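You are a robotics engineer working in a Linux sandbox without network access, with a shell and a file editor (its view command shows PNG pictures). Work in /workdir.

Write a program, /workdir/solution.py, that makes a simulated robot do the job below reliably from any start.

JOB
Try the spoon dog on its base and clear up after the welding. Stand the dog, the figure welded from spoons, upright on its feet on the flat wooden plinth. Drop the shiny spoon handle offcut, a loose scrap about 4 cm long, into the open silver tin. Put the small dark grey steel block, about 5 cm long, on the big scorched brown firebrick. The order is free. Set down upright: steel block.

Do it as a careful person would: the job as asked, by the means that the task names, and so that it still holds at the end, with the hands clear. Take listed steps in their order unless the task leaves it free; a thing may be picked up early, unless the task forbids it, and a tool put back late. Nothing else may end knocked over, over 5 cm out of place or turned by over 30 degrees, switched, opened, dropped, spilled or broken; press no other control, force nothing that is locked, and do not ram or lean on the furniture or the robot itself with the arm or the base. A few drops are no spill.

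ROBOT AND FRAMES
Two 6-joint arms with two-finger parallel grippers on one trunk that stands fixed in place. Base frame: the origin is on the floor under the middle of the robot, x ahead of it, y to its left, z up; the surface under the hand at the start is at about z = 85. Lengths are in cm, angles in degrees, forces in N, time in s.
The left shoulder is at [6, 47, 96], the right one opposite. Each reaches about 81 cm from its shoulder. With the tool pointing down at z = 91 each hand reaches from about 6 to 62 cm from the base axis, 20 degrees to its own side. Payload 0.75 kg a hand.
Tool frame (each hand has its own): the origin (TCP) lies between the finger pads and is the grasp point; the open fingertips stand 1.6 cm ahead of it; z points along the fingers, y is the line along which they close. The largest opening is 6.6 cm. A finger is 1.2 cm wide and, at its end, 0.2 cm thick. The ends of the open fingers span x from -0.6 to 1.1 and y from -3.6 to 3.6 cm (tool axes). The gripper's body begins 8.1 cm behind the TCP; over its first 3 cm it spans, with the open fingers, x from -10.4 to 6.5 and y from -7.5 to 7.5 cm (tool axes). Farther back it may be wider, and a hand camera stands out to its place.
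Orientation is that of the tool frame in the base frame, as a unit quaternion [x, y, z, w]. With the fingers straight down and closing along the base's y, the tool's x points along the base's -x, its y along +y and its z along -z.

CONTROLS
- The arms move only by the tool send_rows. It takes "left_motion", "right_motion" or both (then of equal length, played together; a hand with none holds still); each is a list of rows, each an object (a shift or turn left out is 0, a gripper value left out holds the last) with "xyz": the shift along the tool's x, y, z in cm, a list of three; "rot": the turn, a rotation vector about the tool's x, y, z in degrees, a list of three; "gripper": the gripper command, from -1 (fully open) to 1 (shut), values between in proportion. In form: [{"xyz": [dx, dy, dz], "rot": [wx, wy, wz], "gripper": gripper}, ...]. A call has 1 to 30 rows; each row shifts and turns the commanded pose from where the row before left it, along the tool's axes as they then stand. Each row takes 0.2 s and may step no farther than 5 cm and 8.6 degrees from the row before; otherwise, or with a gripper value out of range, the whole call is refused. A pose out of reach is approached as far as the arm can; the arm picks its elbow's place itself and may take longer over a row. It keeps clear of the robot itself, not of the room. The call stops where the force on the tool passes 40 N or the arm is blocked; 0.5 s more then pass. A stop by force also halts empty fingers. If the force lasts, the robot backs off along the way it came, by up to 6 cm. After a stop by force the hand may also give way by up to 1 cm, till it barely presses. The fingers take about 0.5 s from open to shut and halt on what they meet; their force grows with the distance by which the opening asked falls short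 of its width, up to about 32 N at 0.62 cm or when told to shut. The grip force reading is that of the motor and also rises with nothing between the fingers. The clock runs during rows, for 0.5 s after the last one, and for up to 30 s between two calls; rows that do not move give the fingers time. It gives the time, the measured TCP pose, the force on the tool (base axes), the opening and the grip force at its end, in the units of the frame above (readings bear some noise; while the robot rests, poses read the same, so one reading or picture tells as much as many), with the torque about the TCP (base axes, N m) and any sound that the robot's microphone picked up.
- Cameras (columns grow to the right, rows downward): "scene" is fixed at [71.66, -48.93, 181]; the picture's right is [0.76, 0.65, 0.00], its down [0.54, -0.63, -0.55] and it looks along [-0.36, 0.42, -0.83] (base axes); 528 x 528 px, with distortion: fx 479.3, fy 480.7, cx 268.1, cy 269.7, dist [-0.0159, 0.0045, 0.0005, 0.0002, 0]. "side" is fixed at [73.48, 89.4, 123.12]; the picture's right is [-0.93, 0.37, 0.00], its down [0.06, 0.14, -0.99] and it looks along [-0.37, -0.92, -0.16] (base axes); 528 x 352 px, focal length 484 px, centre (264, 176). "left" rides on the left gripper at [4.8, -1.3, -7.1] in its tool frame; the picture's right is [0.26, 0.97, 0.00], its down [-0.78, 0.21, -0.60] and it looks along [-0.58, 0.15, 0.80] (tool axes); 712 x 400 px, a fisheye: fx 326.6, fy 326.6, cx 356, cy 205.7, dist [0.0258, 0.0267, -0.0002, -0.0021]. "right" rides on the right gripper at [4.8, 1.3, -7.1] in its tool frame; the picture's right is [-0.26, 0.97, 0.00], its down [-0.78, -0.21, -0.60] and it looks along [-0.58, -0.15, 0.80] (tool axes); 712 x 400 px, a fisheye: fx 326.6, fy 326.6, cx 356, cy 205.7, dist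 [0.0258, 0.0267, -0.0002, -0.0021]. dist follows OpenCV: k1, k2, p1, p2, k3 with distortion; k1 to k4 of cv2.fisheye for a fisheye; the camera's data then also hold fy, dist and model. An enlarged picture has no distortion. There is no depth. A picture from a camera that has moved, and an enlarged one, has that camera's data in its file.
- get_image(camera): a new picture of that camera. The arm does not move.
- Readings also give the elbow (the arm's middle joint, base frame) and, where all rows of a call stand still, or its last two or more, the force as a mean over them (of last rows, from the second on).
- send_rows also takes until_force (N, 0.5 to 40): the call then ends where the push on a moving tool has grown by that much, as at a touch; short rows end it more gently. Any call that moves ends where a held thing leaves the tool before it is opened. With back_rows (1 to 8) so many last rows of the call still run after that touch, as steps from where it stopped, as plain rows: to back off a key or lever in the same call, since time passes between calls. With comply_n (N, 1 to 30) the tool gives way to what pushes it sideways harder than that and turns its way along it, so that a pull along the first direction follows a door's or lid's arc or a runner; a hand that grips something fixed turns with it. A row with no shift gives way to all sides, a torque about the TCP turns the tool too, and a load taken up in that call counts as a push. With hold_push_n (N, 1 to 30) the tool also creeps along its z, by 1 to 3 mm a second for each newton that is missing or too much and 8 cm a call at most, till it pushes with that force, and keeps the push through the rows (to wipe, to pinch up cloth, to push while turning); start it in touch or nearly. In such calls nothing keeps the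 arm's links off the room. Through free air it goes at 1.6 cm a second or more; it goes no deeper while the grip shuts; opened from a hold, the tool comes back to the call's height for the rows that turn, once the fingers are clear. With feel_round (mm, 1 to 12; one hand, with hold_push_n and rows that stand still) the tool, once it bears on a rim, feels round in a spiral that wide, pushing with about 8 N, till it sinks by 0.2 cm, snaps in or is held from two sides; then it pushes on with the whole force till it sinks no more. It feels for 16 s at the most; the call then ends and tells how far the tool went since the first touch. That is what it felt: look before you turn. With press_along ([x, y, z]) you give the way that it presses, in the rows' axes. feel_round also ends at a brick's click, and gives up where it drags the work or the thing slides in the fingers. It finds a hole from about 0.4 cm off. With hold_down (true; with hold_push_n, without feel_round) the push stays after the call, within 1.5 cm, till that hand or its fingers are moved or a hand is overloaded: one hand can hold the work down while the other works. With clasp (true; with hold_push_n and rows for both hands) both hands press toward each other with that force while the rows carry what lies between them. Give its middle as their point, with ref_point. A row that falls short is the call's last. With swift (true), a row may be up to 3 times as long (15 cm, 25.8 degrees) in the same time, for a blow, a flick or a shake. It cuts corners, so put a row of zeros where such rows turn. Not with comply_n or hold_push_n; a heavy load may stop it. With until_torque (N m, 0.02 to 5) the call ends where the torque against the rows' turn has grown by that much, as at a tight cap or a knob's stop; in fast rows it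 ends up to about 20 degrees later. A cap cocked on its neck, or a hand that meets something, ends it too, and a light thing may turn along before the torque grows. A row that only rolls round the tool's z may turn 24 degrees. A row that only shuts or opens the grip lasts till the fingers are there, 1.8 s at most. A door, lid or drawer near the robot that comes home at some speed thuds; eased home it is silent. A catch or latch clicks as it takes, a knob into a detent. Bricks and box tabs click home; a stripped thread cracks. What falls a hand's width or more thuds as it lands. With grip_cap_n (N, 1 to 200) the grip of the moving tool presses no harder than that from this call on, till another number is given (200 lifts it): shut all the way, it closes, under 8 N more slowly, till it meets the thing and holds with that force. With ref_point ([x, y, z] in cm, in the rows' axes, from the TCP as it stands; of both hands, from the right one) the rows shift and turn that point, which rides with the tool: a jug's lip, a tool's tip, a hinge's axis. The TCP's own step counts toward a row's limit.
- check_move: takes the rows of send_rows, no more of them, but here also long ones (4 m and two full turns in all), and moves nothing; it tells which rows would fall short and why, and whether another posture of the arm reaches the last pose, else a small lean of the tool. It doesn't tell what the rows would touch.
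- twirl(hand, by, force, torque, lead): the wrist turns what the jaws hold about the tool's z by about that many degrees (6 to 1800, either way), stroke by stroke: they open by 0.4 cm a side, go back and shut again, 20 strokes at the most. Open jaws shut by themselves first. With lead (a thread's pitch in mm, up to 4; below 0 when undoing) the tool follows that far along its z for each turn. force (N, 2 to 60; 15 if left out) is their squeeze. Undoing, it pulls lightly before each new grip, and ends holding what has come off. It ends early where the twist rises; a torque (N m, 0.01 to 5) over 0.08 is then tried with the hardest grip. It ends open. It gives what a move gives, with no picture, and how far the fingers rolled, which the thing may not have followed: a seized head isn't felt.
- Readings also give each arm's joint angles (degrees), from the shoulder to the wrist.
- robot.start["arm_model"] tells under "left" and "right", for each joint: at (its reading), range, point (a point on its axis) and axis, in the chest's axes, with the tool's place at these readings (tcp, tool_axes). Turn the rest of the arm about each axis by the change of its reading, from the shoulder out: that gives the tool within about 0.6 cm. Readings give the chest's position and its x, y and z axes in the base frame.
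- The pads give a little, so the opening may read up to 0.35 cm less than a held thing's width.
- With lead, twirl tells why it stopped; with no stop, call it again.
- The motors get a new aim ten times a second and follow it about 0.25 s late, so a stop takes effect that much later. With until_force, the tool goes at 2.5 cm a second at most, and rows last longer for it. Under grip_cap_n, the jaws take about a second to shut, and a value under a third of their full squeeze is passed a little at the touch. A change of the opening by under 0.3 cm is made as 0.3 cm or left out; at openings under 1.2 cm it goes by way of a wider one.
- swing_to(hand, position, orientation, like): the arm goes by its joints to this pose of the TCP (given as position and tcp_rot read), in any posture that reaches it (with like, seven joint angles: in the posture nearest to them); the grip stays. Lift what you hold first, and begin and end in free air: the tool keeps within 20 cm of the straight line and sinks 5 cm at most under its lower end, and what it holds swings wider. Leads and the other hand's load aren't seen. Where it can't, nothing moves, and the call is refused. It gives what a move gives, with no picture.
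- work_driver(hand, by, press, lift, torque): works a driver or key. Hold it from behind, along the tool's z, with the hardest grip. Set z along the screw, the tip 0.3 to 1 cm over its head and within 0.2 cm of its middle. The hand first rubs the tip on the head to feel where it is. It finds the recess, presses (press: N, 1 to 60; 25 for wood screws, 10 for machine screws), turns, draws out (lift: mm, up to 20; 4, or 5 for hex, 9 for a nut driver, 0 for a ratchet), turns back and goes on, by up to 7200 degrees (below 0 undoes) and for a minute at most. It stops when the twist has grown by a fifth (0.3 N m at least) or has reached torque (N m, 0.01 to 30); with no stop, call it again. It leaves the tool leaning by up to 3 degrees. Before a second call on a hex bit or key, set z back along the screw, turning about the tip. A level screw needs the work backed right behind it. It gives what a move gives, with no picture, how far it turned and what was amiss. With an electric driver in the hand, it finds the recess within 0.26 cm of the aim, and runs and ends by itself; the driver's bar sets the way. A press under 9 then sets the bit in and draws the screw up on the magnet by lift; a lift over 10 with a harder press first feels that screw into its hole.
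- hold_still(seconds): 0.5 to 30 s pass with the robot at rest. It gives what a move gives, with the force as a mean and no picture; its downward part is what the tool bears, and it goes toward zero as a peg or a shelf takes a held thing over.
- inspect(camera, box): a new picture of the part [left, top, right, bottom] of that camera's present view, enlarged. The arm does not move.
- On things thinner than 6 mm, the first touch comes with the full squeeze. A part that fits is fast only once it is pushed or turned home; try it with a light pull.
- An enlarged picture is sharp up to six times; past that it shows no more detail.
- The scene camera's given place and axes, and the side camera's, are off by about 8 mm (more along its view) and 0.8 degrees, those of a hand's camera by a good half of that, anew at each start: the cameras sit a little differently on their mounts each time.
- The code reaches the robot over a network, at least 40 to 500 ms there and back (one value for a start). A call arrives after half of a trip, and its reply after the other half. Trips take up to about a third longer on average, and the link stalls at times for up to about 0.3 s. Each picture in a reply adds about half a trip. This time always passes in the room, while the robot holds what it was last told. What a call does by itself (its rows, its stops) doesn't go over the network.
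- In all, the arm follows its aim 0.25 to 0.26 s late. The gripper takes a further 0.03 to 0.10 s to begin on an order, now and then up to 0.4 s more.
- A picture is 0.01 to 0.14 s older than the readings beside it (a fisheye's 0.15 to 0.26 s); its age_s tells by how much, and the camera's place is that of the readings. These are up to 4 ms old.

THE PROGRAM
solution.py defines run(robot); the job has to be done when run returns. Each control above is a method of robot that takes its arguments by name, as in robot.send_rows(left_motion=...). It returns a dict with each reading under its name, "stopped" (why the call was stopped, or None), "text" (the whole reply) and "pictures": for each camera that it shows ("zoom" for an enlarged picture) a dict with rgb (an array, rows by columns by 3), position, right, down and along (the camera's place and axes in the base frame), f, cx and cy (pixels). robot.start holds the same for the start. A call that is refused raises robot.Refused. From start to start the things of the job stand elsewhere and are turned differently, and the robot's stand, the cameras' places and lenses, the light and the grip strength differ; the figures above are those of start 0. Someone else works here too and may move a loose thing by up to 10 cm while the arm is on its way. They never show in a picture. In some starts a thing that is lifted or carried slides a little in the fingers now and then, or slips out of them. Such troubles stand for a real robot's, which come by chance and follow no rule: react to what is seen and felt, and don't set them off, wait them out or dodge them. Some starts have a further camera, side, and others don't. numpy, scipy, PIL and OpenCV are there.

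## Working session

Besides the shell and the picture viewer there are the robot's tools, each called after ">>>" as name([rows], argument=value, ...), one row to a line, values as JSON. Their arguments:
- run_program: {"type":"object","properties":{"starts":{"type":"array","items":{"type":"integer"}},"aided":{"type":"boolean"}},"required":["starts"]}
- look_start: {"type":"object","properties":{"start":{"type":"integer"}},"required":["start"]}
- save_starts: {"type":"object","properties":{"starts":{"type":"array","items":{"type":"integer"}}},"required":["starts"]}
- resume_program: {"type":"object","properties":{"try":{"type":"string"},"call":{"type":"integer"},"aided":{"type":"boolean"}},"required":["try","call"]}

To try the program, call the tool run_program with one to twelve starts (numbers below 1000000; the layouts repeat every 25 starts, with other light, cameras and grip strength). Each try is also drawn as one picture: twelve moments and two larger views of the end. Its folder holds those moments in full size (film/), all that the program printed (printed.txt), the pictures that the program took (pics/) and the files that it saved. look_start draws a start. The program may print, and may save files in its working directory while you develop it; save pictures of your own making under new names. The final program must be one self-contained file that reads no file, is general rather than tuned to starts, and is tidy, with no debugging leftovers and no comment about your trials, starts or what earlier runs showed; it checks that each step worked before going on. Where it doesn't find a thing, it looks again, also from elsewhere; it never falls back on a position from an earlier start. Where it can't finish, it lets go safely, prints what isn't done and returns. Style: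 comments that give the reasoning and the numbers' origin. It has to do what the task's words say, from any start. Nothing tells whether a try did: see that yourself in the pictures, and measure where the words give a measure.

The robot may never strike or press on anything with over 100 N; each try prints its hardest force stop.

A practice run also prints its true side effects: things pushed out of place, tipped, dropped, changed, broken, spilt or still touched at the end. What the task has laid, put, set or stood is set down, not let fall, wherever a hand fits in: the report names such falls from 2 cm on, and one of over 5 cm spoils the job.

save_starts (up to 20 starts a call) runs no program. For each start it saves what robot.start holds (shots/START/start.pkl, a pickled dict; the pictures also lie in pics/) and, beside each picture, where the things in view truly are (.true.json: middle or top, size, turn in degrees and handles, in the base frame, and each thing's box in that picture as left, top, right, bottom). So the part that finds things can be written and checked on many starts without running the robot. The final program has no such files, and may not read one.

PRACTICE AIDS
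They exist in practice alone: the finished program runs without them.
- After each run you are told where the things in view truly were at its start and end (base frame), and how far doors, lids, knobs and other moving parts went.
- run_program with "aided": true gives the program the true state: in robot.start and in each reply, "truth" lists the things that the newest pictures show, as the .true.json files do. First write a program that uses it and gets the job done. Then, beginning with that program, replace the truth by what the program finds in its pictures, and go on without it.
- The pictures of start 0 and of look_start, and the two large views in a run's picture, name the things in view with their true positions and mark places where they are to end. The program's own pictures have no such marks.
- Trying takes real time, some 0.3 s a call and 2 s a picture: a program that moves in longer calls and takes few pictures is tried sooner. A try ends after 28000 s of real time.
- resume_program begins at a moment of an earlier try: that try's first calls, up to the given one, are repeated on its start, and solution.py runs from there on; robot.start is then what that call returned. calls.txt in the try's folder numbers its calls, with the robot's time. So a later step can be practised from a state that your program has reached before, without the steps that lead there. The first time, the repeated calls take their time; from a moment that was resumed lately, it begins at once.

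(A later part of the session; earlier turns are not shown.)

```bash
cd /workdir && cat src/f_plans.py; cat dev/recs.py dev/q7.py dev/q6.py dev/log.py
```

```text
# --------------------------------------------------------------------- plans

# grip: the tool's pose in the thing's frame. leaning: the thing's pose on its place when it is let go.
Hold = namedtuple("Hold", "grip opening cost leaning", defaults=[np.eye(4)])
Leg = namedtuple("Leg", "arm hold target last")  # one carry, to a tool pose; last unless it is a relay


def holds(point, depth, opening, azimuths, tilts, rolls=(0,), cost=0.0):
    """Ways to pinch a thing at a point, depth cm behind the fingertips. Straight down is best."""
    found = []
    for azimuth, tilt, roll in product(azimuths, tilts, rolls):
        axes = turn(Z, azimuth) @ turn(X, roll) @ pointing(0, tilt)
        grip = pose(point - axes @ (0.4, 0, 1.62 - depth), axes)
        tips = apply(grip, np.vstack(finger_parts(opening)))[:, 2].min()
        awry = abs(np.sin(np.radians(2 * azimuth)))
        found.append(Hold(shifted(grip, max(0, 0.1 - tips) * Z), opening, cost + abs(tilt) / 40 + (roll / 15) ** 2 + awry))
    return found


def flat_holds(point, slope, depth, opening):
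    """Ways to pinch a strip that runs along x by its faces, with the fingers lying level."""
    found = []
    for side, askew, roll in product((-90, 90), range(-50, 51, 10), (-90, 90)):
        axes = turn(Y, slope) @ pointing(side + askew, 90) @ turn(Z, roll)
        found.append(Hold(pose(point - axes @ (0.4, 0, 1.62 - depth), axes), opening, (askew / 40) ** 2))
    return found


# The pads reach 1.2 cm back from the fingertips. The dog's back is a strip 8 by 2 mm:
# pinched by its edges it creeps round till the dog lies over, so it is taken by its faces.
# The offcut may lie close to the brick: the jaws open little, and may come a bit askew.
DOG_PINCH = np.array([-0.4, 0, 9.78])
HOLDS = {rest.look: flat_holds(DOG_PINCH, 7, 0.7, 3.6) for rest in DOG.rests}
HOLDS[OFFCUT] = [hold for point, cost in (((-0.2, 0, 0.85), 0), ((0.5, 0, 0.75), 0.4)) for hold in holds(
    point, 0.55, 2.3, (0, 180, -12, 12, 168, 192), range(-30, 31, 15), (0, -9, 9), cost)]
HOLDS[BLOCK] = (holds((0, 0, 1.5), 0.8, 5.0, (0, 180), range(-45, 46, 15))
                + holds((0, 0, 1.5), 0.8, FULL_GAP, (90, 270), range(-45, 46, 15), cost=1.5)
                + [hold for x in (-1.4, 0, 1.4) for hold in holds(  # where it stands close to something
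                    (x, 0, 1.9), 0.5, 3.2, (0, 180), range(-30, 31, 15), (0, -12, 12), 1.5 + abs(x) / 2)])
# An offcut that has fallen may lie far out or any way up, so more ways to it are needed.
for rest in OFFCUT.rests:
    HOLDS[rest.look] = HOLDS.get(rest.look, []) + [
        hold._replace(grip=inverse(rest.frame) @ hold.grip)
        for hold in holds(apply(rest.frame, (-0.2, 0, 0.85)), 0.8, 2.4, (0, 180, -25, 25, 155, 205),
                          range(-45, 46, 15), range(-30, 31, 15), cost=3)]
# A block on its side is taken by its ends, with the hand leaning one way, and the hand leans
# the other way to stand it up. That makes 70 degrees; it topples the last 20 (40 would do).
ON_EDGE = pose(Y, turn(X, -20)) @ pose(-Y)
HOLDS[BLOCK.rests[1].look] = [Hold(inverse(BLOCK.rests[1].frame) @ hold.grip, FULL_GAP, hold.cost, ON_EDGE)
                              for hold in holds((0, 0, 1.1), 0.6, FULL_GAP, (90, 270), range(-50, 51, 5))]
BASES = {DOG: PLINTH, BLOCK: BRICK, OFFCUT: TIN}


def backed(T, distance):
    """The tool pose T drawn back. Once its fingers are free, a level hand also rises."""
    U = T @ pose(-distance * Z)
    U[..., 2, 3] += 0.7 * max(0, distance - 3) * (1 - np.abs(T[..., 2, 2]))
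    return U


def stands_on(corners, shape, T, margin):
    """Whether a shape at the pose (or poses) T stands inside these corners."""
    feet = shape.soles @ np.swapaxes(T[..., :3, :3], -1, -2) + T[..., None, :3, 3]
    return depth_in(corners, feet).min(-1) > margin


def spread_out(frame, xs, ys):
    """Level poses on a grid in a frame, at headings 15 degrees apart, and their (x, y, heading)."""
    numbers = np.array(list(product(xs, ys, range(0, 360, 15))), float)
    return np.array([frame @ pose((x, y, 0), turn(Z, angle)) for x, y, angle in numbers]), numbers


def strain(arm, T):
    """A cost for working at the tool poses T: none with 12 degrees left in each joint.

    With the elbow nearly straight, friction reads as a large force and sets off false stops.
    """
    slack = np.minimum.reduce([arm.slack(U) for U in (T, backed(T, 3), pose(LIFT * Z) @ T)])
    straight = (1 - (arm.posture(T)[..., 2] - 32) / 25).clip(0)
    return np.where(slack > 0, (1 - slack / 12).clip(0) + straight, np.inf)


def wraps(arm, A, B):
    """Whether the short way between two tool poses would roll the forearm past its stop."""
    return np.abs(arm.posture(A) - arm.posture(B))[..., 3] > 180


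class Planner:
    """Chooses the arm, the hold and the place for a thing, from where all things are now."""

    def __init__(self, room, shape, failed=(), holder=None):
        """failed: legs that went wrong. holder: the arm and the hold in which the thing is, if it is."""
        self.room, self.shape, self.failed, self.holder = room, shape, failed, holder
        self.obstacles = room.obstacles(but=shape)
        self.places, self.costs = self.final_places()
        self.body, self.known = cKDTree(shape.body), {}

    def final_places(self):
        base = BASES[self.shape]
        if base is TIN:
            return None, None
        top = self.room.at[base] @ pose(np.r_[base.footprint.mean(0), base.height])
        places, numbers = spread_out(top, np.arange(-3, 3.1, 1.5), np.arange(-3, 3.1, 1.5))
        off = np.hypot(*numbers[:, :2].T)
        costs = off / 3 + (base is PLINTH) * 1.5 * np.abs(np.sin(np.radians(numbers[:, 2])))  # the dog lengthwise
        good = stands_on(self.room.parts([base])[0], self.shape, places, 0.9) & (off < 3.1)
        return places[good], costs[good]

    def drops(self, arm):
        """Tool poses over the tin. Rolled over, the hand has its camera on top and sees in."""
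        mouth = self.room.at[TIN][:3, 3] + TIN_HEIGHT * Z
        bearing = np.degrees(np.arctan2(*(mouth - arm.foot)[1::-1]))
        poses, costs = [], []
        for swing, tilt, roll, short in product((0, -15, 15, -30, 30), range(0, 91, 10), (0, -145, 145, -160, 160), (0, 1, 2)):
            axes = pointing(bearing + swing, tilt) @ turn(Z, roll)
            # The flatter the fingers lie, the higher they must be to keep 2.5 cm off the rim.
            spot = mouth + (2.5 + 3 * (tilt / 90) ** 2) * Z - short * turn(Z, bearing) @ X
            poses.append(pose(spot - axes @ (0.4, 0, 1.1), axes))
            costs.append(abs(swing) / 30 + abs(tilt - 40) / 60 + 2 * (roll == 0) + short ** 2)
        return np.array(poses), np.array(costs)

    def crowding(self, arm, hold, T):
        """A cost for how close the hand, on its way to and from T, comes to anything."""
        body = apply(T @ inverse(hold.grip), self.shape.body)
        way = [backed(T, d) for d in (0, 1.5, 3)] + [reachable(arm, backed(T, d)) for d in (5, 7)]
        own, dog, tin, low = np.min([self.room.clearance(arm, U, hold.opening, (body, *self.obstacles)) for U in way], 0)
        if self.holder and hold is self.holder[1]:
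            own = 1
        if min(own, dog - 0.7, tin - 0.7, low) < 0.25:
            return np.inf
        shortfalls = np.array([0.9 - own, 0.9 - low, 2 - low, 2.5 - tin, 2.5 - dog, 4.5 - dog]).clip(0)
        return shortfalls @ (2, 2, 0.5, 1, 1.5, 0.5)

    def free(self, place):
        """Whether the thing has room at this place; what it would stand on does not count."""
        return all(np.isinf(self.body.query(apply(inverse(place), points[points[:, 2] > place[2, 3] + 0.2]),
                                            distance_upper_bound=margin)[0]).all()
                   for points, margin in zip(self.obstacles, (3, 3, 1.5)))

    def endings(self, arm, hold):
        """The best three (cost, tool pose) at which this hold finishes the thing's journey."""
        key = arm.side, (None if self.places is None else id(hold))  # over the tin, one hold is like another
            targets, costs = self.drops(arm) if self.places is None else (self.places @ hold.leaning @ hold.grip, self.costs)
            turning = np.abs(arm.posture(targets) - arm.posture(self.room.at[self.shape] @ hold.grip))[:, 5]
            costs = costs + strain(arm, targets) + turning / 300
            found = [(np.inf, None)] * 3
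            for k in np.argsort(costs)[:40]:
                if costs[k] < found[-1][0] - 0.3 and (self.places is None or self.free(targets[k] @ inverse(hold.grip))):
                    found = cheapest(found + [(costs[k] + self.crowding(arm, hold, targets[k]), targets[k])])[:3]
            self.known[key] = [ending for ending in found if ending[1] is not None]

    def stopovers(self, rest):
        """Places on the plate, or on its own base, where the thing could wait for another hold."""
        room, look = self.room, rest.look
        places = spread_out(room.bench.plate, np.arange(-14, 14, 1.5), np.arange(-27, 28, 1.5))[0]
        middles = places[:, :3, 3] + places[:, :3, :3] @ look.soles.mean(0)
        places[:, 2, 3] = room.ground(middles, self.shape)
        good = (places[:, 2, 3] == PLATE_TOP) & stands_on(room.bench.corners, look, places, 1.0)
        for slab in (PLINTH, BRICK):
            if slab in room.at:
                corners = room.parts([slab])[0]
                good &= depth_in(corners, middles) < -2
                good |= (slab is BASES[self.shape]) & stands_on(corners, look, places, 1.0)
        return places[good] @ rest.frame

    def carrying(self, leg, place):
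        """A cost for the way of a leg that begins with the thing at this place."""
        end = shifted(leg.target, LIFT * Z) if self.places is not None or not leg.last else leg.target
        return self.room.route(leg.arm, place @ leg.hold.grip, end, 2.0, self.shape, leg.hold.grip)[0] / 100

    def takes(self, place, ways):
        """The (cost, arm, hold) by which the thing can be taken at a place, the best first."""
        takes = []
        for arm, hold in ways:
            cost = hold.cost + strain(arm, place @ hold.grip)
            cost += sum(leg.arm is arm and apart(leg.hold.grip, hold.grip)[1] < 8 for leg in self.failed)
            if np.isfinite(cost):
                takes.append((cost + self.crowding(arm, hold, place @ hold.grip), arm, hold))
        return cheapest(take for take in takes if np.isfinite(take[0]))

    def finishes(self, place, takes):
        """The (cost, leg) that bring the thing from a place to the end of its journey, the best first."""
        return cheapest((take + cost, Leg(arm, hold, T, True))
                        for take, arm, hold in takes for cost, T in self.endings(arm, hold)
                        if not wraps(arm, place @ hold.grip, T))

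    def plan(self):
        """The cost and the legs of the journey: one if a single hold can do it, else two."""
        here = self.room.at[self.shape]
        ways = product(self.room.arms, HOLDS[self.shape.rest(here).look])
        takes = [(0, *self.holder)] if self.holder else self.takes(here, ways)
        best, tried = (np.inf, None), []
        for cost, leg in self.finishes(here, takes):  # finding a way is slow, so only legs that differ are tried
            ends = here @ leg.hold.grip, leg.target
            if len(tried) < 8 and cost < best[0] - 1 and not any(
                    arm is leg.arm and max(apart(*pair)[1] for pair in zip(ends, others)) < 25 for arm, others in tried):
                tried.append((leg.arm, ends))
                best = cheapest([best, (cost + self.carrying(leg, here), [leg])])[0]
        return self.relay(here, takes[:24]) if takes and not best[1] else best

    def relay(self, here, takes):
        """The cost and the legs of a journey by the stopover that suits two holds best."""
        rest = self.shape.rest(here) if self.shape is OFFCUT else self.shape.rests[0]
        places = self.stopovers(rest)
        gives = cheapest((hold.cost + cost, arm, hold, T) for arm, hold in product(self.room.arms, HOLDS[rest.look])
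                         for cost, T in self.endings(arm, hold)[:1])[:40]
        if not gives:
            return np.inf, None

        def awkwardness(cost, arm, hold, other_end):
            T = places @ hold.grip
            return cost + strain(arm, T) + np.where(wraps(arm, other_end, T), np.inf, 0)

        brought = np.array([awkwardness(cost, arm, hold, here @ hold.grip) for cost, arm, hold in takes])
        fetched = np.array([awkwardness(*give) for give in gives])
        far = np.linalg.norm(places[:, :3] - here[:3], axis=1) @ [0.3, 0, 0, 0.03]
        costs = brought.min(0) + fetched.min(0) + far
        journeys = [(np.inf, None, None)] * 6
        for k in np.argsort(costs)[:400]:
            if costs[k] < journeys[-1][0] - 0.5 and self.free(places[k]):
                firsts = [(brought[i, k], Leg(*takes[i][1:], places[k] @ takes[i][2].grip, False))
                          for i in np.argsort(brought[:, k])[:3]]
                cost, first = cheapest((cost + self.crowding(*leg[:3]), leg) for cost, leg in firsts)[0]
                ways = [gives[i][1:3] for i in np.argsort(fetched[:, k])[:3] if np.isfinite(cost)]
                for more, second in self.finishes(places[k], self.takes(places[k], ways))[:1]:
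                    journeys = cheapest(journeys + [(cost + more + far[k], places[k], [first, second])])[:6]
        # Handling a thing twice is a risk in itself.
        return cheapest([(np.inf, None)] + [(3 + cost + self.carrying(legs[0], here) + self.carrying(legs[1], place), legs)
                                            for cost, place, legs in journeys if legs])[0]

    def leg(self):
        """The next carry."""
        self.debug, legs = self.plan()
        if not legs:
            raise Trouble(f"no hand can take the {self.shape.name} to the {BASES[self.shape].name}")
        return legs[0]
from base import *
SH={s.name:s for s in (DOG,BLOCK,OFFCUT,PLINTH,BRICK,TIN)}
OFFS={DOG:180,BLOCK:90,OFFCUT:180,PLINTH:0,BRICK:90,TIN:0}
class Run:
    def __init__(s,d):
        s.d=d if d.startswith('/') else '/workdir/runs/'+d
        s.rec=pickle.load(open(s.d+'/rec.pkl','rb'))
        calls=[int(l.split()[0]) for l in open(s.d+'/calls.txt') if l.split()[-1] in('get_image','inspect')]
        files=sorted(f[:-4] for f in glob.glob(s.d+'/pics/*.png') if not os.path.basename(f).startswith('000'))
        files.sort(key=lambda f:int(os.path.basename(f).split('_')[0]))
        s.file=dict(zip(calls,files)); s.cache={}
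        p=[r for r in s.rec if r[0]=='plate'][-1]; s.plate,s.W=p[1],p[2]
    def views(s,packed):
        out=[]
        for n,kind,frame,bits,shape in packed:
            if n not in s.cache:
                if len(s.cache)>12: s.cache.clear()
                s.cache[n]=load(s.file[n])
            v=s.cache[n].at(frame); v.open=np.unpackbits(bits)[:shape[0]*shape[1]].reshape(shape); v.n=n; v.kind=kind; out.append(v)
        return out
    def room(s,at):
        r=Room.__new__(Room); r.upset=None; r.bench=s.__dict__.setdefault('bench',Bench(s.plate)); r.at={SH[k]:T for k,T in at.items()}; return r
    def true(s,shape,t):
        c=apply(s.W,t['centre']); h={DOG:9.2,BLOCK:1.2,OFFCUT:.5,PLINTH:1.25,BRICK:1.45,TIN:5.75}[shape]
        return pose(c-h*Z,turn(Z,t['yaw']+OFFS[shape]+heading(s.W)))
# draw the fitted shape on both views of seek/fingers records: q7.py SHAPE run:call ...
from recs import *
ims=[]; shape=eval(sys.argv[1]); S=int(os.environ.get('S',420))
for spec in sys.argv[2:]:
    d,n=spec.split(':'); run=Run(d)
    r=[r for r in run.rec if r[0] in('seek','fingers') and r[1]==shape.name and max(p[0] for p in r[2])==int(n)][0]
    T=r[5] if r[0]=='fingers' else (r[5].get(shape.name) if r[7] else run.true(shape,r[6]))
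    views=run.views(r[2]); views=[v for v in views if v.shows(v.project(apply(T,shape.body))).mean()>.2]
    for v in views[-int(os.environ.get('N',2)):]:
        im=v.rgb[...,::-1].copy(); im[v.open==0]=(im[v.open==0]*.7+np.array([0,0,50])).astype(np.uint8)
        E=carried(T,shape.edges); E=E[faces(v,E)]; uv=v.project(E[:,:3]); u=uv.clip(0,v.open.shape[::-1]); c=(u.min(0)+u.max(0))/2; rad=max(30,np.ptp(u,axis=0).max()*(1.5 if shape.small else .55)); k=S/(2*rad)
        M=np.array([[k,0,S/2-k*c[0]],[0,k,S/2-k*c[1]]]); im=cv2.warpAffine(im,M,(S,S),flags=cv2.INTER_CUBIC)
        for u in uv@M[:,:2].T+M[:,2]: cv2.circle(im,tuple(u.astype(int)),1,(0,255,0),-1)
        cv2.putText(im,f'{spec[4:]} {score(shape,[v],T):.2f}',(4,16),0,.5,(0,255,255),1); ims.append(im)
C=int(os.environ.get('C',3))
while len(ims)%C: ims.append(ims[0]*0)
cv2.imwrite('../view/a.png',np.vstack([np.hstack(ims[i:i+C]) for i in range(0,len(ims),C)]))
# replay the searches of find() offline: q6.py run:call ...
from recs import *
for spec in sys.argv[1:]:
    d,n=spec.split(':'); run=Run(d)
    seeks=[r for r in run.rec if r[0]=='seek']
    first=run.views(seeks[0][2][:6]); run.cache={}
    k=[i for i,r in enumerate(seeks) if r[2][-1][0]==int(n) and r[4] is None][0]
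    _,name,packed,near,floors,at,t,ok,m=seeks[k]; shape=SH[name]; room=run.room(at); room.first=first; room.upset=shape
    views=run.views(packed); tiles=[v for v in views if v.kind=='zoom']; calm=room.changes(tiles)
    print(spec,name,'true',apply(run.W,t['centre']),t['yaw'],t['tilt'])
    for vs in (tiles,views):
        t0=time.time(); ok=room.seek(shape,vs,near,30,among=calm)
        ms=[]
        for s,T in room.debug:
            if not any(not displaced(shape,T,U) and shape.rest(T) is shape.rest(U) for _,U in ms): ms.append((s,T))
        print('  ',ok,round(time.time()-t0,1),[(round(float(s),2),*apply(T,shape.middle).round(1).tolist(),round(lean(T))) for s,T in ms[:4]])


# ---- dev logging
import pickle, time, traceback, sys
np.set_printoptions(precision=2,suppress=True,linewidth=200)
_run=run
NAMES={DOG:('spoon dog',180),BLOCK:('steel block',90),OFFCUT:('spoon handle offcut',180),PLINTH:('wooden plinth',0),BRICK:('scorched firebrick',90),TIN:('quench tin',0)}
class Spy:
    def __init__(s,robot): s.r=robot; s.start=robot.start; s.Refused=robot.Refused; s.n=0; s.truth={t['name']:t for t in robot.start.get('truth',[])}; s.t=0
    def __getattr__(s,name):
        def call(**k):
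            r=getattr(s.r,name)(**k); s.n+=1; s.t=r.get('t',s.t)
            for t in r.get('truth') or []: s.truth[t['name']]=t
            for p in (r.get('pictures') or {}).values(): p['n']=s.n
            if r.get('stopped') or 'out of reach' in r['text']: L('   STOP',[l[:150] for l in r['text'].split('\n') if 'reach' in l], r.get('stopped'))
            snd=[l for l in r['text'].split('\n') if 'sound' in l.lower() or 'heard' in l.lower() or 'thud' in l.lower()]
            if snd: L('   SOUND',snd,[k for k in r if 'sound' in k])
            return r
        return call
def L(*a): print(f'[{SPY.n}]',*a,file=OUT,flush=True)
def wrap(cls,name,after):
    f=getattr(cls,name)
    def g(*a,**k):
        r=f(*a,**k); after(r,*a,**k); return r
    setattr(cls,name,g)
def run(robot):
    global SPY,OUT
    SPY=Spy(robot); OUT=open('out.txt','w'); rec=[]; W=[np.eye(4)]
    def tr(shape):
        t=SPY.truth.get(NAMES[shape][0])
        return '' if not t else f"| true {apply(W[0],t['centre'])} yaw {(t['yaw']+NAMES[shape][1]+heading(W[0])+180)%360-180:.0f} tilt {t['tilt']}"
    def vi(r,v,p): v.n=p.get('n',0); v.kind='zoom' if not p.get('model') else 'hand'
    wrap(View,'__init__',vi)
    def pack(views): return [(v.n,v.kind,v.frame,np.packbits(v.open),v.open.shape) for v in views]
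    def plate(r,room,views):
        L('plate',[round(m[0],2) for m in room.debug[:2]])
        if r and 'welding plate' in SPY.truth:
            W[0]=room.bench.plate@inverse(pose(np.array(SPY.truth['welding plate']['centre'])+Z))
        rec.append(('plate',room.bench and room.bench.plate,W[0]))
    wrap(Room,'find_plate',plate)
    def seek(r,room,shape,views,near=None,*a,**k):
        m=room.debug; m=[(x[0],room.at[shape]) for x in m if np.allclose(facing(shape,x[1],room.at[shape]),room.at[shape]) or np.allclose(x[1],room.at[shape])]+m if r else m; T=m[0][1] if m else np.eye(4)
        other=max([s for s,U in m if np.linalg.norm((U-T)[:3,3])>1.5],default=0)
        moved=near is None or np.linalg.norm((T-near)[:3,3])>0.6
        if moved or not r or shape in FOCUS: L('  seek',shape.name,bool(r),round(m[0][0],2) if m else None,'2nd',round(other,2),T[:3,3],round(heading(T)),f'lean {lean(T):.0f}' if lean(T)>3 else '',tr(shape))
        rec.append(('seek',shape.name,pack(views),near,k.get('floors'),{s.name:T for s,T in room.at.items()},SPY.truth.get(NAMES[shape][0]),bool(r),m[:1]))
    FOCUS=[]
    wrap(Room,'seek',seek)
    def look(r,arm,bench):
        g,f=arm.debug; e=twist_between(g,f[0]) if f else None
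        (not f or np.abs(e[:3]).max()>.25) and L(' look',arm.side,tuple(map(int,getattr(bench,'debug',(0,0)))),*((e[:3],np.degrees(e[3:]).round(1)) if f else ('NO FIX',)))
    wrap(Arm,'look',look)
    wrap(Arm,'move',lambda r,arm,T,*a,**k:L(' move',r,'left',(inverse(arm.tool)@T)[:3,3],round(apart(arm.tool,T)[1],1)))
    wrap(Arm,'press',lambda r,arm,T,f:L(' press left',twist_between(arm.tool,T)[:3],'behind',(arm.read-arm.bearing)[:3,3],'gap',arm.gap,arm.reply[arm.side+'_force']))
    wrap(Arm,'relax',lambda r,arm:L(' relax',arm.tool[:3,3],arm.reply[arm.side+'_force']))
    wrap(Arm,'open_to',lambda r,arm,g:L(' open',arm.tool[:3,3]))
    wrap(Arm,'shut',lambda r,arm:L(' shut gap',arm.gap,arm.squeeze))
    wrap(Room,'travel',lambda r,room,arm,B,*a,**k:L('travel',arm.side,r,B[:3,3].round(),room.debug,'left',round(apart(arm.tool,B)[0],1),'gap',arm.gap))
    def inf(r,job,arm,shape,views):
        sc,before=job.debug; T=job.room.at[shape]; d=twist_between(np.eye(4),inverse(before)@T)
        L('  in fingers',round(sc,2),*((T[:3,3],'pitch',round(pitch(T),1),'roll',round(np.degrees(np.arcsin(T[2,1])),1),'chg',d[:3],np.degrees(d[3:]).round(1)) if r else ('NONE',)),tr(shape))
        rec.append(('fingers',shape.name,pack(views),arm.tool,before,T,SPY.truth.get(NAMES[shape][0])))
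    wrap(Job,'in_fingers',inf)
    def leg(r,pl):
        R=r.hold.grip[:3,:3]; FOCUS[:]=[pl.shape]
        L('PLAN',pl.shape.name,r.arm.side,f'dir{np.degrees(np.arctan2(R[1,2],R[0,2])):.0f} cam{"head" if R[0,0]>0 else "tail"} dip{-np.degrees(np.arcsin(R[2,2])):.0f}' if abs(R[2,1])>.8 else f'az{np.degrees(np.arctan2(-R[0,1],R[1,1])):.0f} roll{np.degrees(np.arcsin(R[2,1])):.0f} tilt{np.degrees(np.arctan2(-R[2,0],-R[2,2])):.0f}',f'cost {pl.debug:.1f}','last' if r.last else 'RELAY',r.target[:3,3])
    wrap(Planner,'leg',leg)
    wrap(Job,'order',lambda r,job:L('ORDER',[s.name for s in r]))
    wrap(Trouble,'__init__',lambda r,t,*a:L('TROUBLE',t))
    try: _run(SPY)
    except Exception: L(traceback.format_exc()); raise
    finally: pickle.dump(rec,open('rec.pkl','wb')); L('end t',SPY.t); OUT.close()
```

```bash
cd /workdir && ls runs | tail -40; cat dev/sum.sh; cut -c1-190 runs/030_start211/out.txt | sed -n 1,200p | grep -n -i -E "dog|NO FIX|look|move|shut|PLAN|TROUBLE" | head -70
```

```text
025_start2
025_start21
025_start3
025_start6
025_start9
026_start104
026_start105
026_start110
026_start112
026_start113
026_start115
026_start116
026_start118
026_start119
026_start120
026_start122
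026_start123
027_start101
027_start103
027_start108
027_start112
027_start119
027_start124
028_start0
028_start1
028_start7
028_start8
029_start0
029_start1
029_start13
029_start15
029_start8
030_start202
030_start203
030_start204
030_start206
030_start209
030_start210
030_start211
030_start214
#!/bin/bash
# compact digest of runs: dev/sum.sh 020
for d in /workdir/runs/$1_start*; do echo "== $(basename $d)"; sed 's/  */ /g' $d/out.txt | grep -E "${2:-PLAN|TROUBLE|STOP|NO FIX|False|NONE|Error|Traceback|end t|fingers.*pitch.*tilt ([2-9]|[1-9][0-9]+)$}" | grep -v "fingers 0\.[01].* NONE.*85\.[0-9]" | cut -c1-${3:-150} | head -${4:-30}; done
3:[8]   seek spoon dog True 0.48 2nd 0.16 [41.33 18.34 87.  ] 29  | true [41.27 18.52 96.2 ] yaw 28 tilt 0
7:[10]  look right (447, 528) [-1.52 -0.33  0.15] [-0.4  2.9  3.9]
10:[13]  look left (367, 484) [-1.76  0.6   0.14] [ 2.  -0.5  1. ]
13:[13] ORDER ['spoon dog', 'offcut', 'steel block']
14:[13] PLAN spoon dog left dir-80 camhead dip1 cost 3.4 last [34.71 -0.98 99.34]
17:[17]  look left (367, 484) NO FIX
19:[18]   seek spoon dog True 0.34 2nd 0.12 [41.32 18.37 86.99] 29  | true [41.27 18.52 96.2 ] yaw 28 tilt 0
20:[19]  move True left [-0.05  0.11 -0.03] 0.5
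21:[20]  look left (367, 484) NO FIX
22:[21]   seek spoon dog True 0.33 2nd 0.11 [41.37 18.39 87.03] 30  | true [41.27 18.52 96.2 ] yaw 28 tilt 0
23:[22]  move True left [-0.06  0.    0.12] 0.3
24:[23]  look left (367, 484) NO FIX
25:[24]   seek spoon dog True 0.36 2nd 0.15 [41.42 18.34 87.08] 30  | true [41.27 18.52 96.2 ] yaw 28 tilt 0
26:[25]  shut gap 0.18 28.0
28:[27]  look left (4, 10) NO FIX
31:[30]  move False left [-0.19 -0.07  0.09] 0.4
32:[31]  look left (4, 10) NO FIX
34:[32] TROUBLE the spoon dog is not where it should be
37:[42]   seek spoon dog False 0.26 2nd 0.26 [29.3  -1.07 95.12] -167 lean 100 | true [ 42.7  -10.87  93.6 ] yaw -41 tilt 54
39:[44]  look right (690, 786) [-0.36 -0.02 -0.02] [-0.1  0.1  0.4]
40:[44]   seek spoon dog False 0.25 2nd 0.24 [24.98  0.09 94.85] -158 lean 97 | true [ 42.7  -10.87  93.6 ] yaw -41 tilt 54
42:[46]   seek spoon dog False 0.22 2nd 0.19 [24.69 -0.39 94.69] -156 lean 97 | true [ 42.7  -10.87  93.6 ] yaw -41 tilt 54
45:[49]  look left (499, 583) [-0.37  0.08 -0.34] [ 0.1 -0.3 -0. ]
46:[49]   seek spoon dog False 0.27 2nd 0.24 [24.62 -0.54 94.5 ] -155 lean 95 | true [ 42.7  -10.87  93.6 ] yaw -41 tilt 54
49:[52]   seek spoon dog False 0.25 2nd 0.24 [25.    0.1  94.79] -158 lean 97 | true [ 42.7  -10.87  93.6 ] yaw -41 tilt 54
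51:[54]   seek spoon dog False 0.22 2nd 0.2 [24.67 -0.37 94.68] -156 lean 97 | true [ 42.7  -10.87  93.6 ] yaw -41 tilt 54
54:[57]   seek spoon dog False 0.28 2nd 0.25 [24.58 -0.56 94.56] -154 lean 96 | true [ 42.7  -10.87  93.6 ] yaw -41 tilt 54
56:[59]   seek spoon dog False 0.26 2nd 0.25 [29.3  -1.07 95.12] -167 lean 100 | true [ 42.7  -10.87  93.6 ] yaw -41 tilt 54
58:[61]   seek spoon dog False 0.24 2nd 0.24 [ 49.87 -17.34  89.92] -37 lean 95 | true [ 42.7  -10.87  93.6 ] yaw -41 tilt 54
60:[63]   seek spoon dog False 0.27 2nd 0.26 [27.71  0.4  95.06] -168 lean 99 | true [ 42.7  -10.87  93.6 ] yaw -41 tilt 54
62:[65]   seek spoon dog False 0.28 2nd 0.24 [29.42 -1.   94.9 ] -168 lean 99 | true [ 42.7  -10.87  93.6 ] yaw -41 tilt 54
64:[67]  look left (727, 847) [-0.26  0.03  0.22] [-0.1 -0.2 -0.1]
65:[67]   seek spoon dog False 0.26 2nd 0.26 [29.3  -1.07 95.12] -167 lean 100 | true [ 42.7  -10.87  93.6 ] yaw -41 tilt 54
67:[69]   seek spoon dog False 0.26 2nd 0.25 [29.3  -1.07 95.12] -167 lean 100 | true [ 42.7  -10.87  93.6 ] yaw -41 tilt 54
68:[69] TROUBLE the spoon dog is nowhere to be seen
69:[69] PLAN offcut left az-0 roll-9 tilt-0 cost 7.0 last [ 72.02  25.71 100.55]
73:[74]  move True left [0.09 0.09 0.03] 0.3
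75:[77]  move True left [-0.11  0.01  0.08] 0.2
77:[80]  shut gap 1.02 27.9
84:[89] PLAN steel block left az-0 roll0 tilt-0 cost 1.8 last [41.15 38.44 92.19]
87:[92]  look left (122, 133) [-0.08  0.33 -0.14] [ 0.4 -0.1  0.2]
89:[94]  move True left [-0.19  0.09  0.14] 0.6
91:[97]  move True left [ 0.06 -0.08  0.07] 0.6
93:[100]  shut gap 1.95 27.9
96:[104]  move True left [0.02 0.08 0.  ] 0.5
104:[120] ORDER ['spoon dog']
106:[126]   seek spoon dog False 0.21 2nd 0.19 [31.46 44.29 87.  ] -97  | true [ 42.7  -10.87  93.6 ] yaw -41 tilt 54
108:[128]   seek spoon dog False 0.21 2nd 0.19 [31.47 44.27 87.  ] -97  | true [ 42.7  -10.87  93.6 ] yaw -41 tilt 54
111:[131]   seek spoon dog False 0.19 2nd 0.17 [54.95  1.11 85.  ] -95  | true [ 42.7  -10.87  93.6 ] yaw -41 tilt 54
113:[133]   seek spoon dog False 0.19 2nd 0.18 [31.18 44.52 86.97] -96  | true [ 42.7  -10.87  93.6 ] yaw -41 tilt 54
116:[136]   seek spoon dog False 0.21 2nd 0.19 [31.47 44.27 87.  ] -97  | true [ 42.7  -10.87  93.6 ] yaw -41 tilt 54
119:[139]   seek spoon dog False 0.19 2nd 0.18 [54.95  1.11 85.  ] -95  | true [ 42.7  -10.87  93.6 ] yaw -41 tilt 54
121:[141]   seek spoon dog False 0.18 2nd 0.18 [31.08 44.5  86.97] -97  | true [ 42.7  -10.87  93.6 ] yaw -41 tilt 54
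123:[143]   seek spoon dog False 0.14 2nd 0.13 [36.12  0.26 89.49] -173  | true [ 42.7  -10.87  93.6 ] yaw -41 tilt 54
125:[145]   seek spoon dog False 0.21 2nd 0.19 [31.46 44.29 87.  ] -97  | true [ 42.7  -10.87  93.6 ] yaw -41 tilt 54
128:[148]   seek spoon dog False 0.17 2nd 0.16 [39.72 -4.96 89.49] -17  | true [ 42.7  -10.87  93.6 ] yaw -41 tilt 54
130:[150]   seek spoon dog False 0.17 2nd 0.17 [30.44 46.01 85.02] -97  | true [ 42.7  -10.87  93.6 ] yaw -41 tilt 54
132:[152]   seek spoon dog False 0.21 2nd 0.19 [31.46 44.29 87.  ] -97  | true [ 42.7  -10.87  93.6 ] yaw -41 tilt 54
134:[154]   seek spoon dog False 0.21 2nd 0.2 [31.46 44.29 87.  ] -97  | true [ 42.7  -10.87  93.6 ] yaw -41 tilt 54
135:[154] TROUBLE the spoon dog is nowhere to be seen
```

```bash
cd /workdir/dev && sed -n 14,36p ../runs/030_start211/out.txt | cut -c1-220; N=2 C=4 S=400 python3 q7.py DOG 030_start211:18 030_start211:21 030_start211:24 030_start202:18 2>&1 | tail -3; for d in ../runs/0{25,26,27,29,30}_start*; do echo -n "$(basename $d): "; awk '/PLAN/{f=($0~/spoon dog/)} f&&/NO FIX/{n++} f&&/shut gap/{printf "nofix=%d %s %s; ", n,$4,$5; n=0; f=0} END{print ""}' $d/out.txt; done
```

```text
[13] PLAN spoon dog left dir-80 camhead dip1 cost 3.4 last [34.71 -0.98 99.34]
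[14]  open [ 22.73  31.92 113.36]
[16] travel left True [ 36.  24. 100.] [None, None, None, 49] left 0.3 gap 3.6
[17]  look left (367, 484) NO FIX
[18]   seek plinth False 0.31 2nd 0.29 [36.21 -1.82 87.  ] 4  | true [35.66 -1.7  88.2 ] yaw 3 tilt 0
[18]   seek spoon dog True 0.34 2nd 0.12 [41.32 18.37 86.99] 29  | true [41.27 18.52 96.2 ] yaw 28 tilt 0
[19]  move True left [-0.05  0.11 -0.03] 0.5
[20]  look left (367, 484) NO FIX
[21]   seek spoon dog True 0.33 2nd 0.11 [41.37 18.39 87.03] 30  | true [41.27 18.52 96.2 ] yaw 28 tilt 0
[22]  move True left [-0.06  0.    0.12] 0.3
[23]  look left (367, 484) NO FIX
[24]   seek spoon dog True 0.36 2nd 0.15 [41.42 18.34 87.08] 30  | true [41.27 18.52 96.2 ] yaw 28 tilt 0
[25]  shut gap 0.18 28.0
[26] travel left True [ 35.  -1. 102.] [48] left 1.1 gap 0.18
[27]  look left (4, 10) NO FIX
[28]   in fingers 0.51 [37.11 -2.08 91.79] pitch -7.8 roll 1.7 chg [ 0.37 -0.71  0.44] [ 0.4  0.5 -0.2] | true [ 35.26  -2.   100.2 ] yaw 2 tilt 9
[30]    STOP [] stopped in row 4 (left hand): the held thing left the tool; the commanded pose is now the measured one
[30]  move False left [-0.19 -0.07  0.09] 0.4
[31]  look left (4, 10) NO FIX
[32]   in fingers 0.17 NONE | true [ 42.7  -10.87  93.6 ] yaw -41 tilt 54
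[32] TROUBLE the spoon dog is not where it should be
[33]  open [ 34.58  -0.07 100.89]
[36] travel left True [ 24.  47. 114.] [None, None, None, 55] left 0.2 gap 3.6
    r=[r for r in run.rec if r[0] in('seek','fingers') and r[1]==shape.name and max(p[0] for p in r[2])==int(n)][0]
      ~~~~~~~~~~~~~~~~~~~~~~~~~~~~~~~~~~~~~~~~~~~~~~~~~~~~~~~~~~~~~~~~~~~~~~~~~~~~~~~~~~~~~~~~~~~~~~~~~~~~~~~~~~^^^
IndexError: list index out of range
025_start11: nofix=0 0.2 33.3; 
025_start14: nofix=0 0.21 32.8; 
025_start17: nofix=0 0.21 33.1; 
025_start2: nofix=0 0.21 32.6; 
025_start21: nofix=0 0.22 33.0; 
025_start3: nofix=0 0.22 22.1; 
025_start6: nofix=1 0.21 28.4; 
025_start9: nofix=0 0.23 25.1; 
026_start104: nofix=3 0.2 32.7; 
026_start105: nofix=0 0.22 33.1; 
026_start110: nofix=0 0.24 22.8; 
026_start112: nofix=2 0.2 32.4; 
026_start113: nofix=0 0.21 21.6; 
026_start115: nofix=0 0.21 30.7; 
026_start116: nofix=0 0.21 32.4; 
026_start118: nofix=0 0.22 23.0; 
026_start119: nofix=0 0.2 30.1; 
026_start120: nofix=3 0.23 20.7; 
026_start122: nofix=0 0.21 32.7; 
026_start123: nofix=0 0.22 33.5; 
027_start101: nofix=0 0.22 32.4; 
027_start103: nofix=0 0.2 32.4; 
027_start108: nofix=0 0.22 29.1; nofix=3 0.22 29.1; 
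027_start112: nofix=3 0.2 33.2; 
027_start119: nofix=0 0.2 30.4; 
027_start124: nofix=3 0.21 32.2; 
029_start0: nofix=0 0.21 32.2; 
029_start1: nofix=0 0.23 25.2; 
029_start13: nofix=0 0.22 29.7; 
029_start15: nofix=3 0.2 27.3; 
029_start8: nofix=0 0.22 32.5; 
030_start202: nofix=3 0.23 21.1; 
030_start203: nofix=0 0.21 32.6; 
030_start204: nofix=3 0.23 33.1; 
030_start206: nofix=0 0.21 32.9; 
030_start209: nofix=0 0.23 23.3; 
030_start210: nofix=0 0.21 30.5; 
030_start211: nofix=3 0.18 28.0; 
030_start214: nofix=0 0.23 26.5; 
```

```bash
cd /workdir/dev && grep -h -A8 "PLAN spoon" ../runs/030_start202/out.txt | cut -c1-120 | head -10; N=2 C=4 S=400 python3 q7.py DOG 030_start211:18 030_start211:21 030_start211:24 030_start211:28 2>&1 | tail -3
```

```text
[34] PLAN spoon dog left dir-60 camhead dip3 cost 2.4 last [ 32.78 -12.52  99.37]
[35]  open [42.17 31.2  98.93]
[37] travel left True [ 36.  13. 100.] [None, None, None, 51] left 0.1 gap 3.56
[38]  look left (217, 253) NO FIX
[39]   seek spoon dog True 0.66 2nd 0.21 [43.3   9.47 86.98] 28  | true [43.15  9.52 96.2 ] yaw 28 tilt 0
[40]  move True left [ 0.1 -0.1  0.1] 0.4
[41]  look left (217, 253) NO FIX
[42]   seek spoon dog True 0.65 2nd 0.31 [43.26  9.42 86.96] 28  | true [43.15  9.52 96.2 ] yaw 28 tilt 0
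[43]  move True left [-0.09 -0.04 -0.04] 0.2
```

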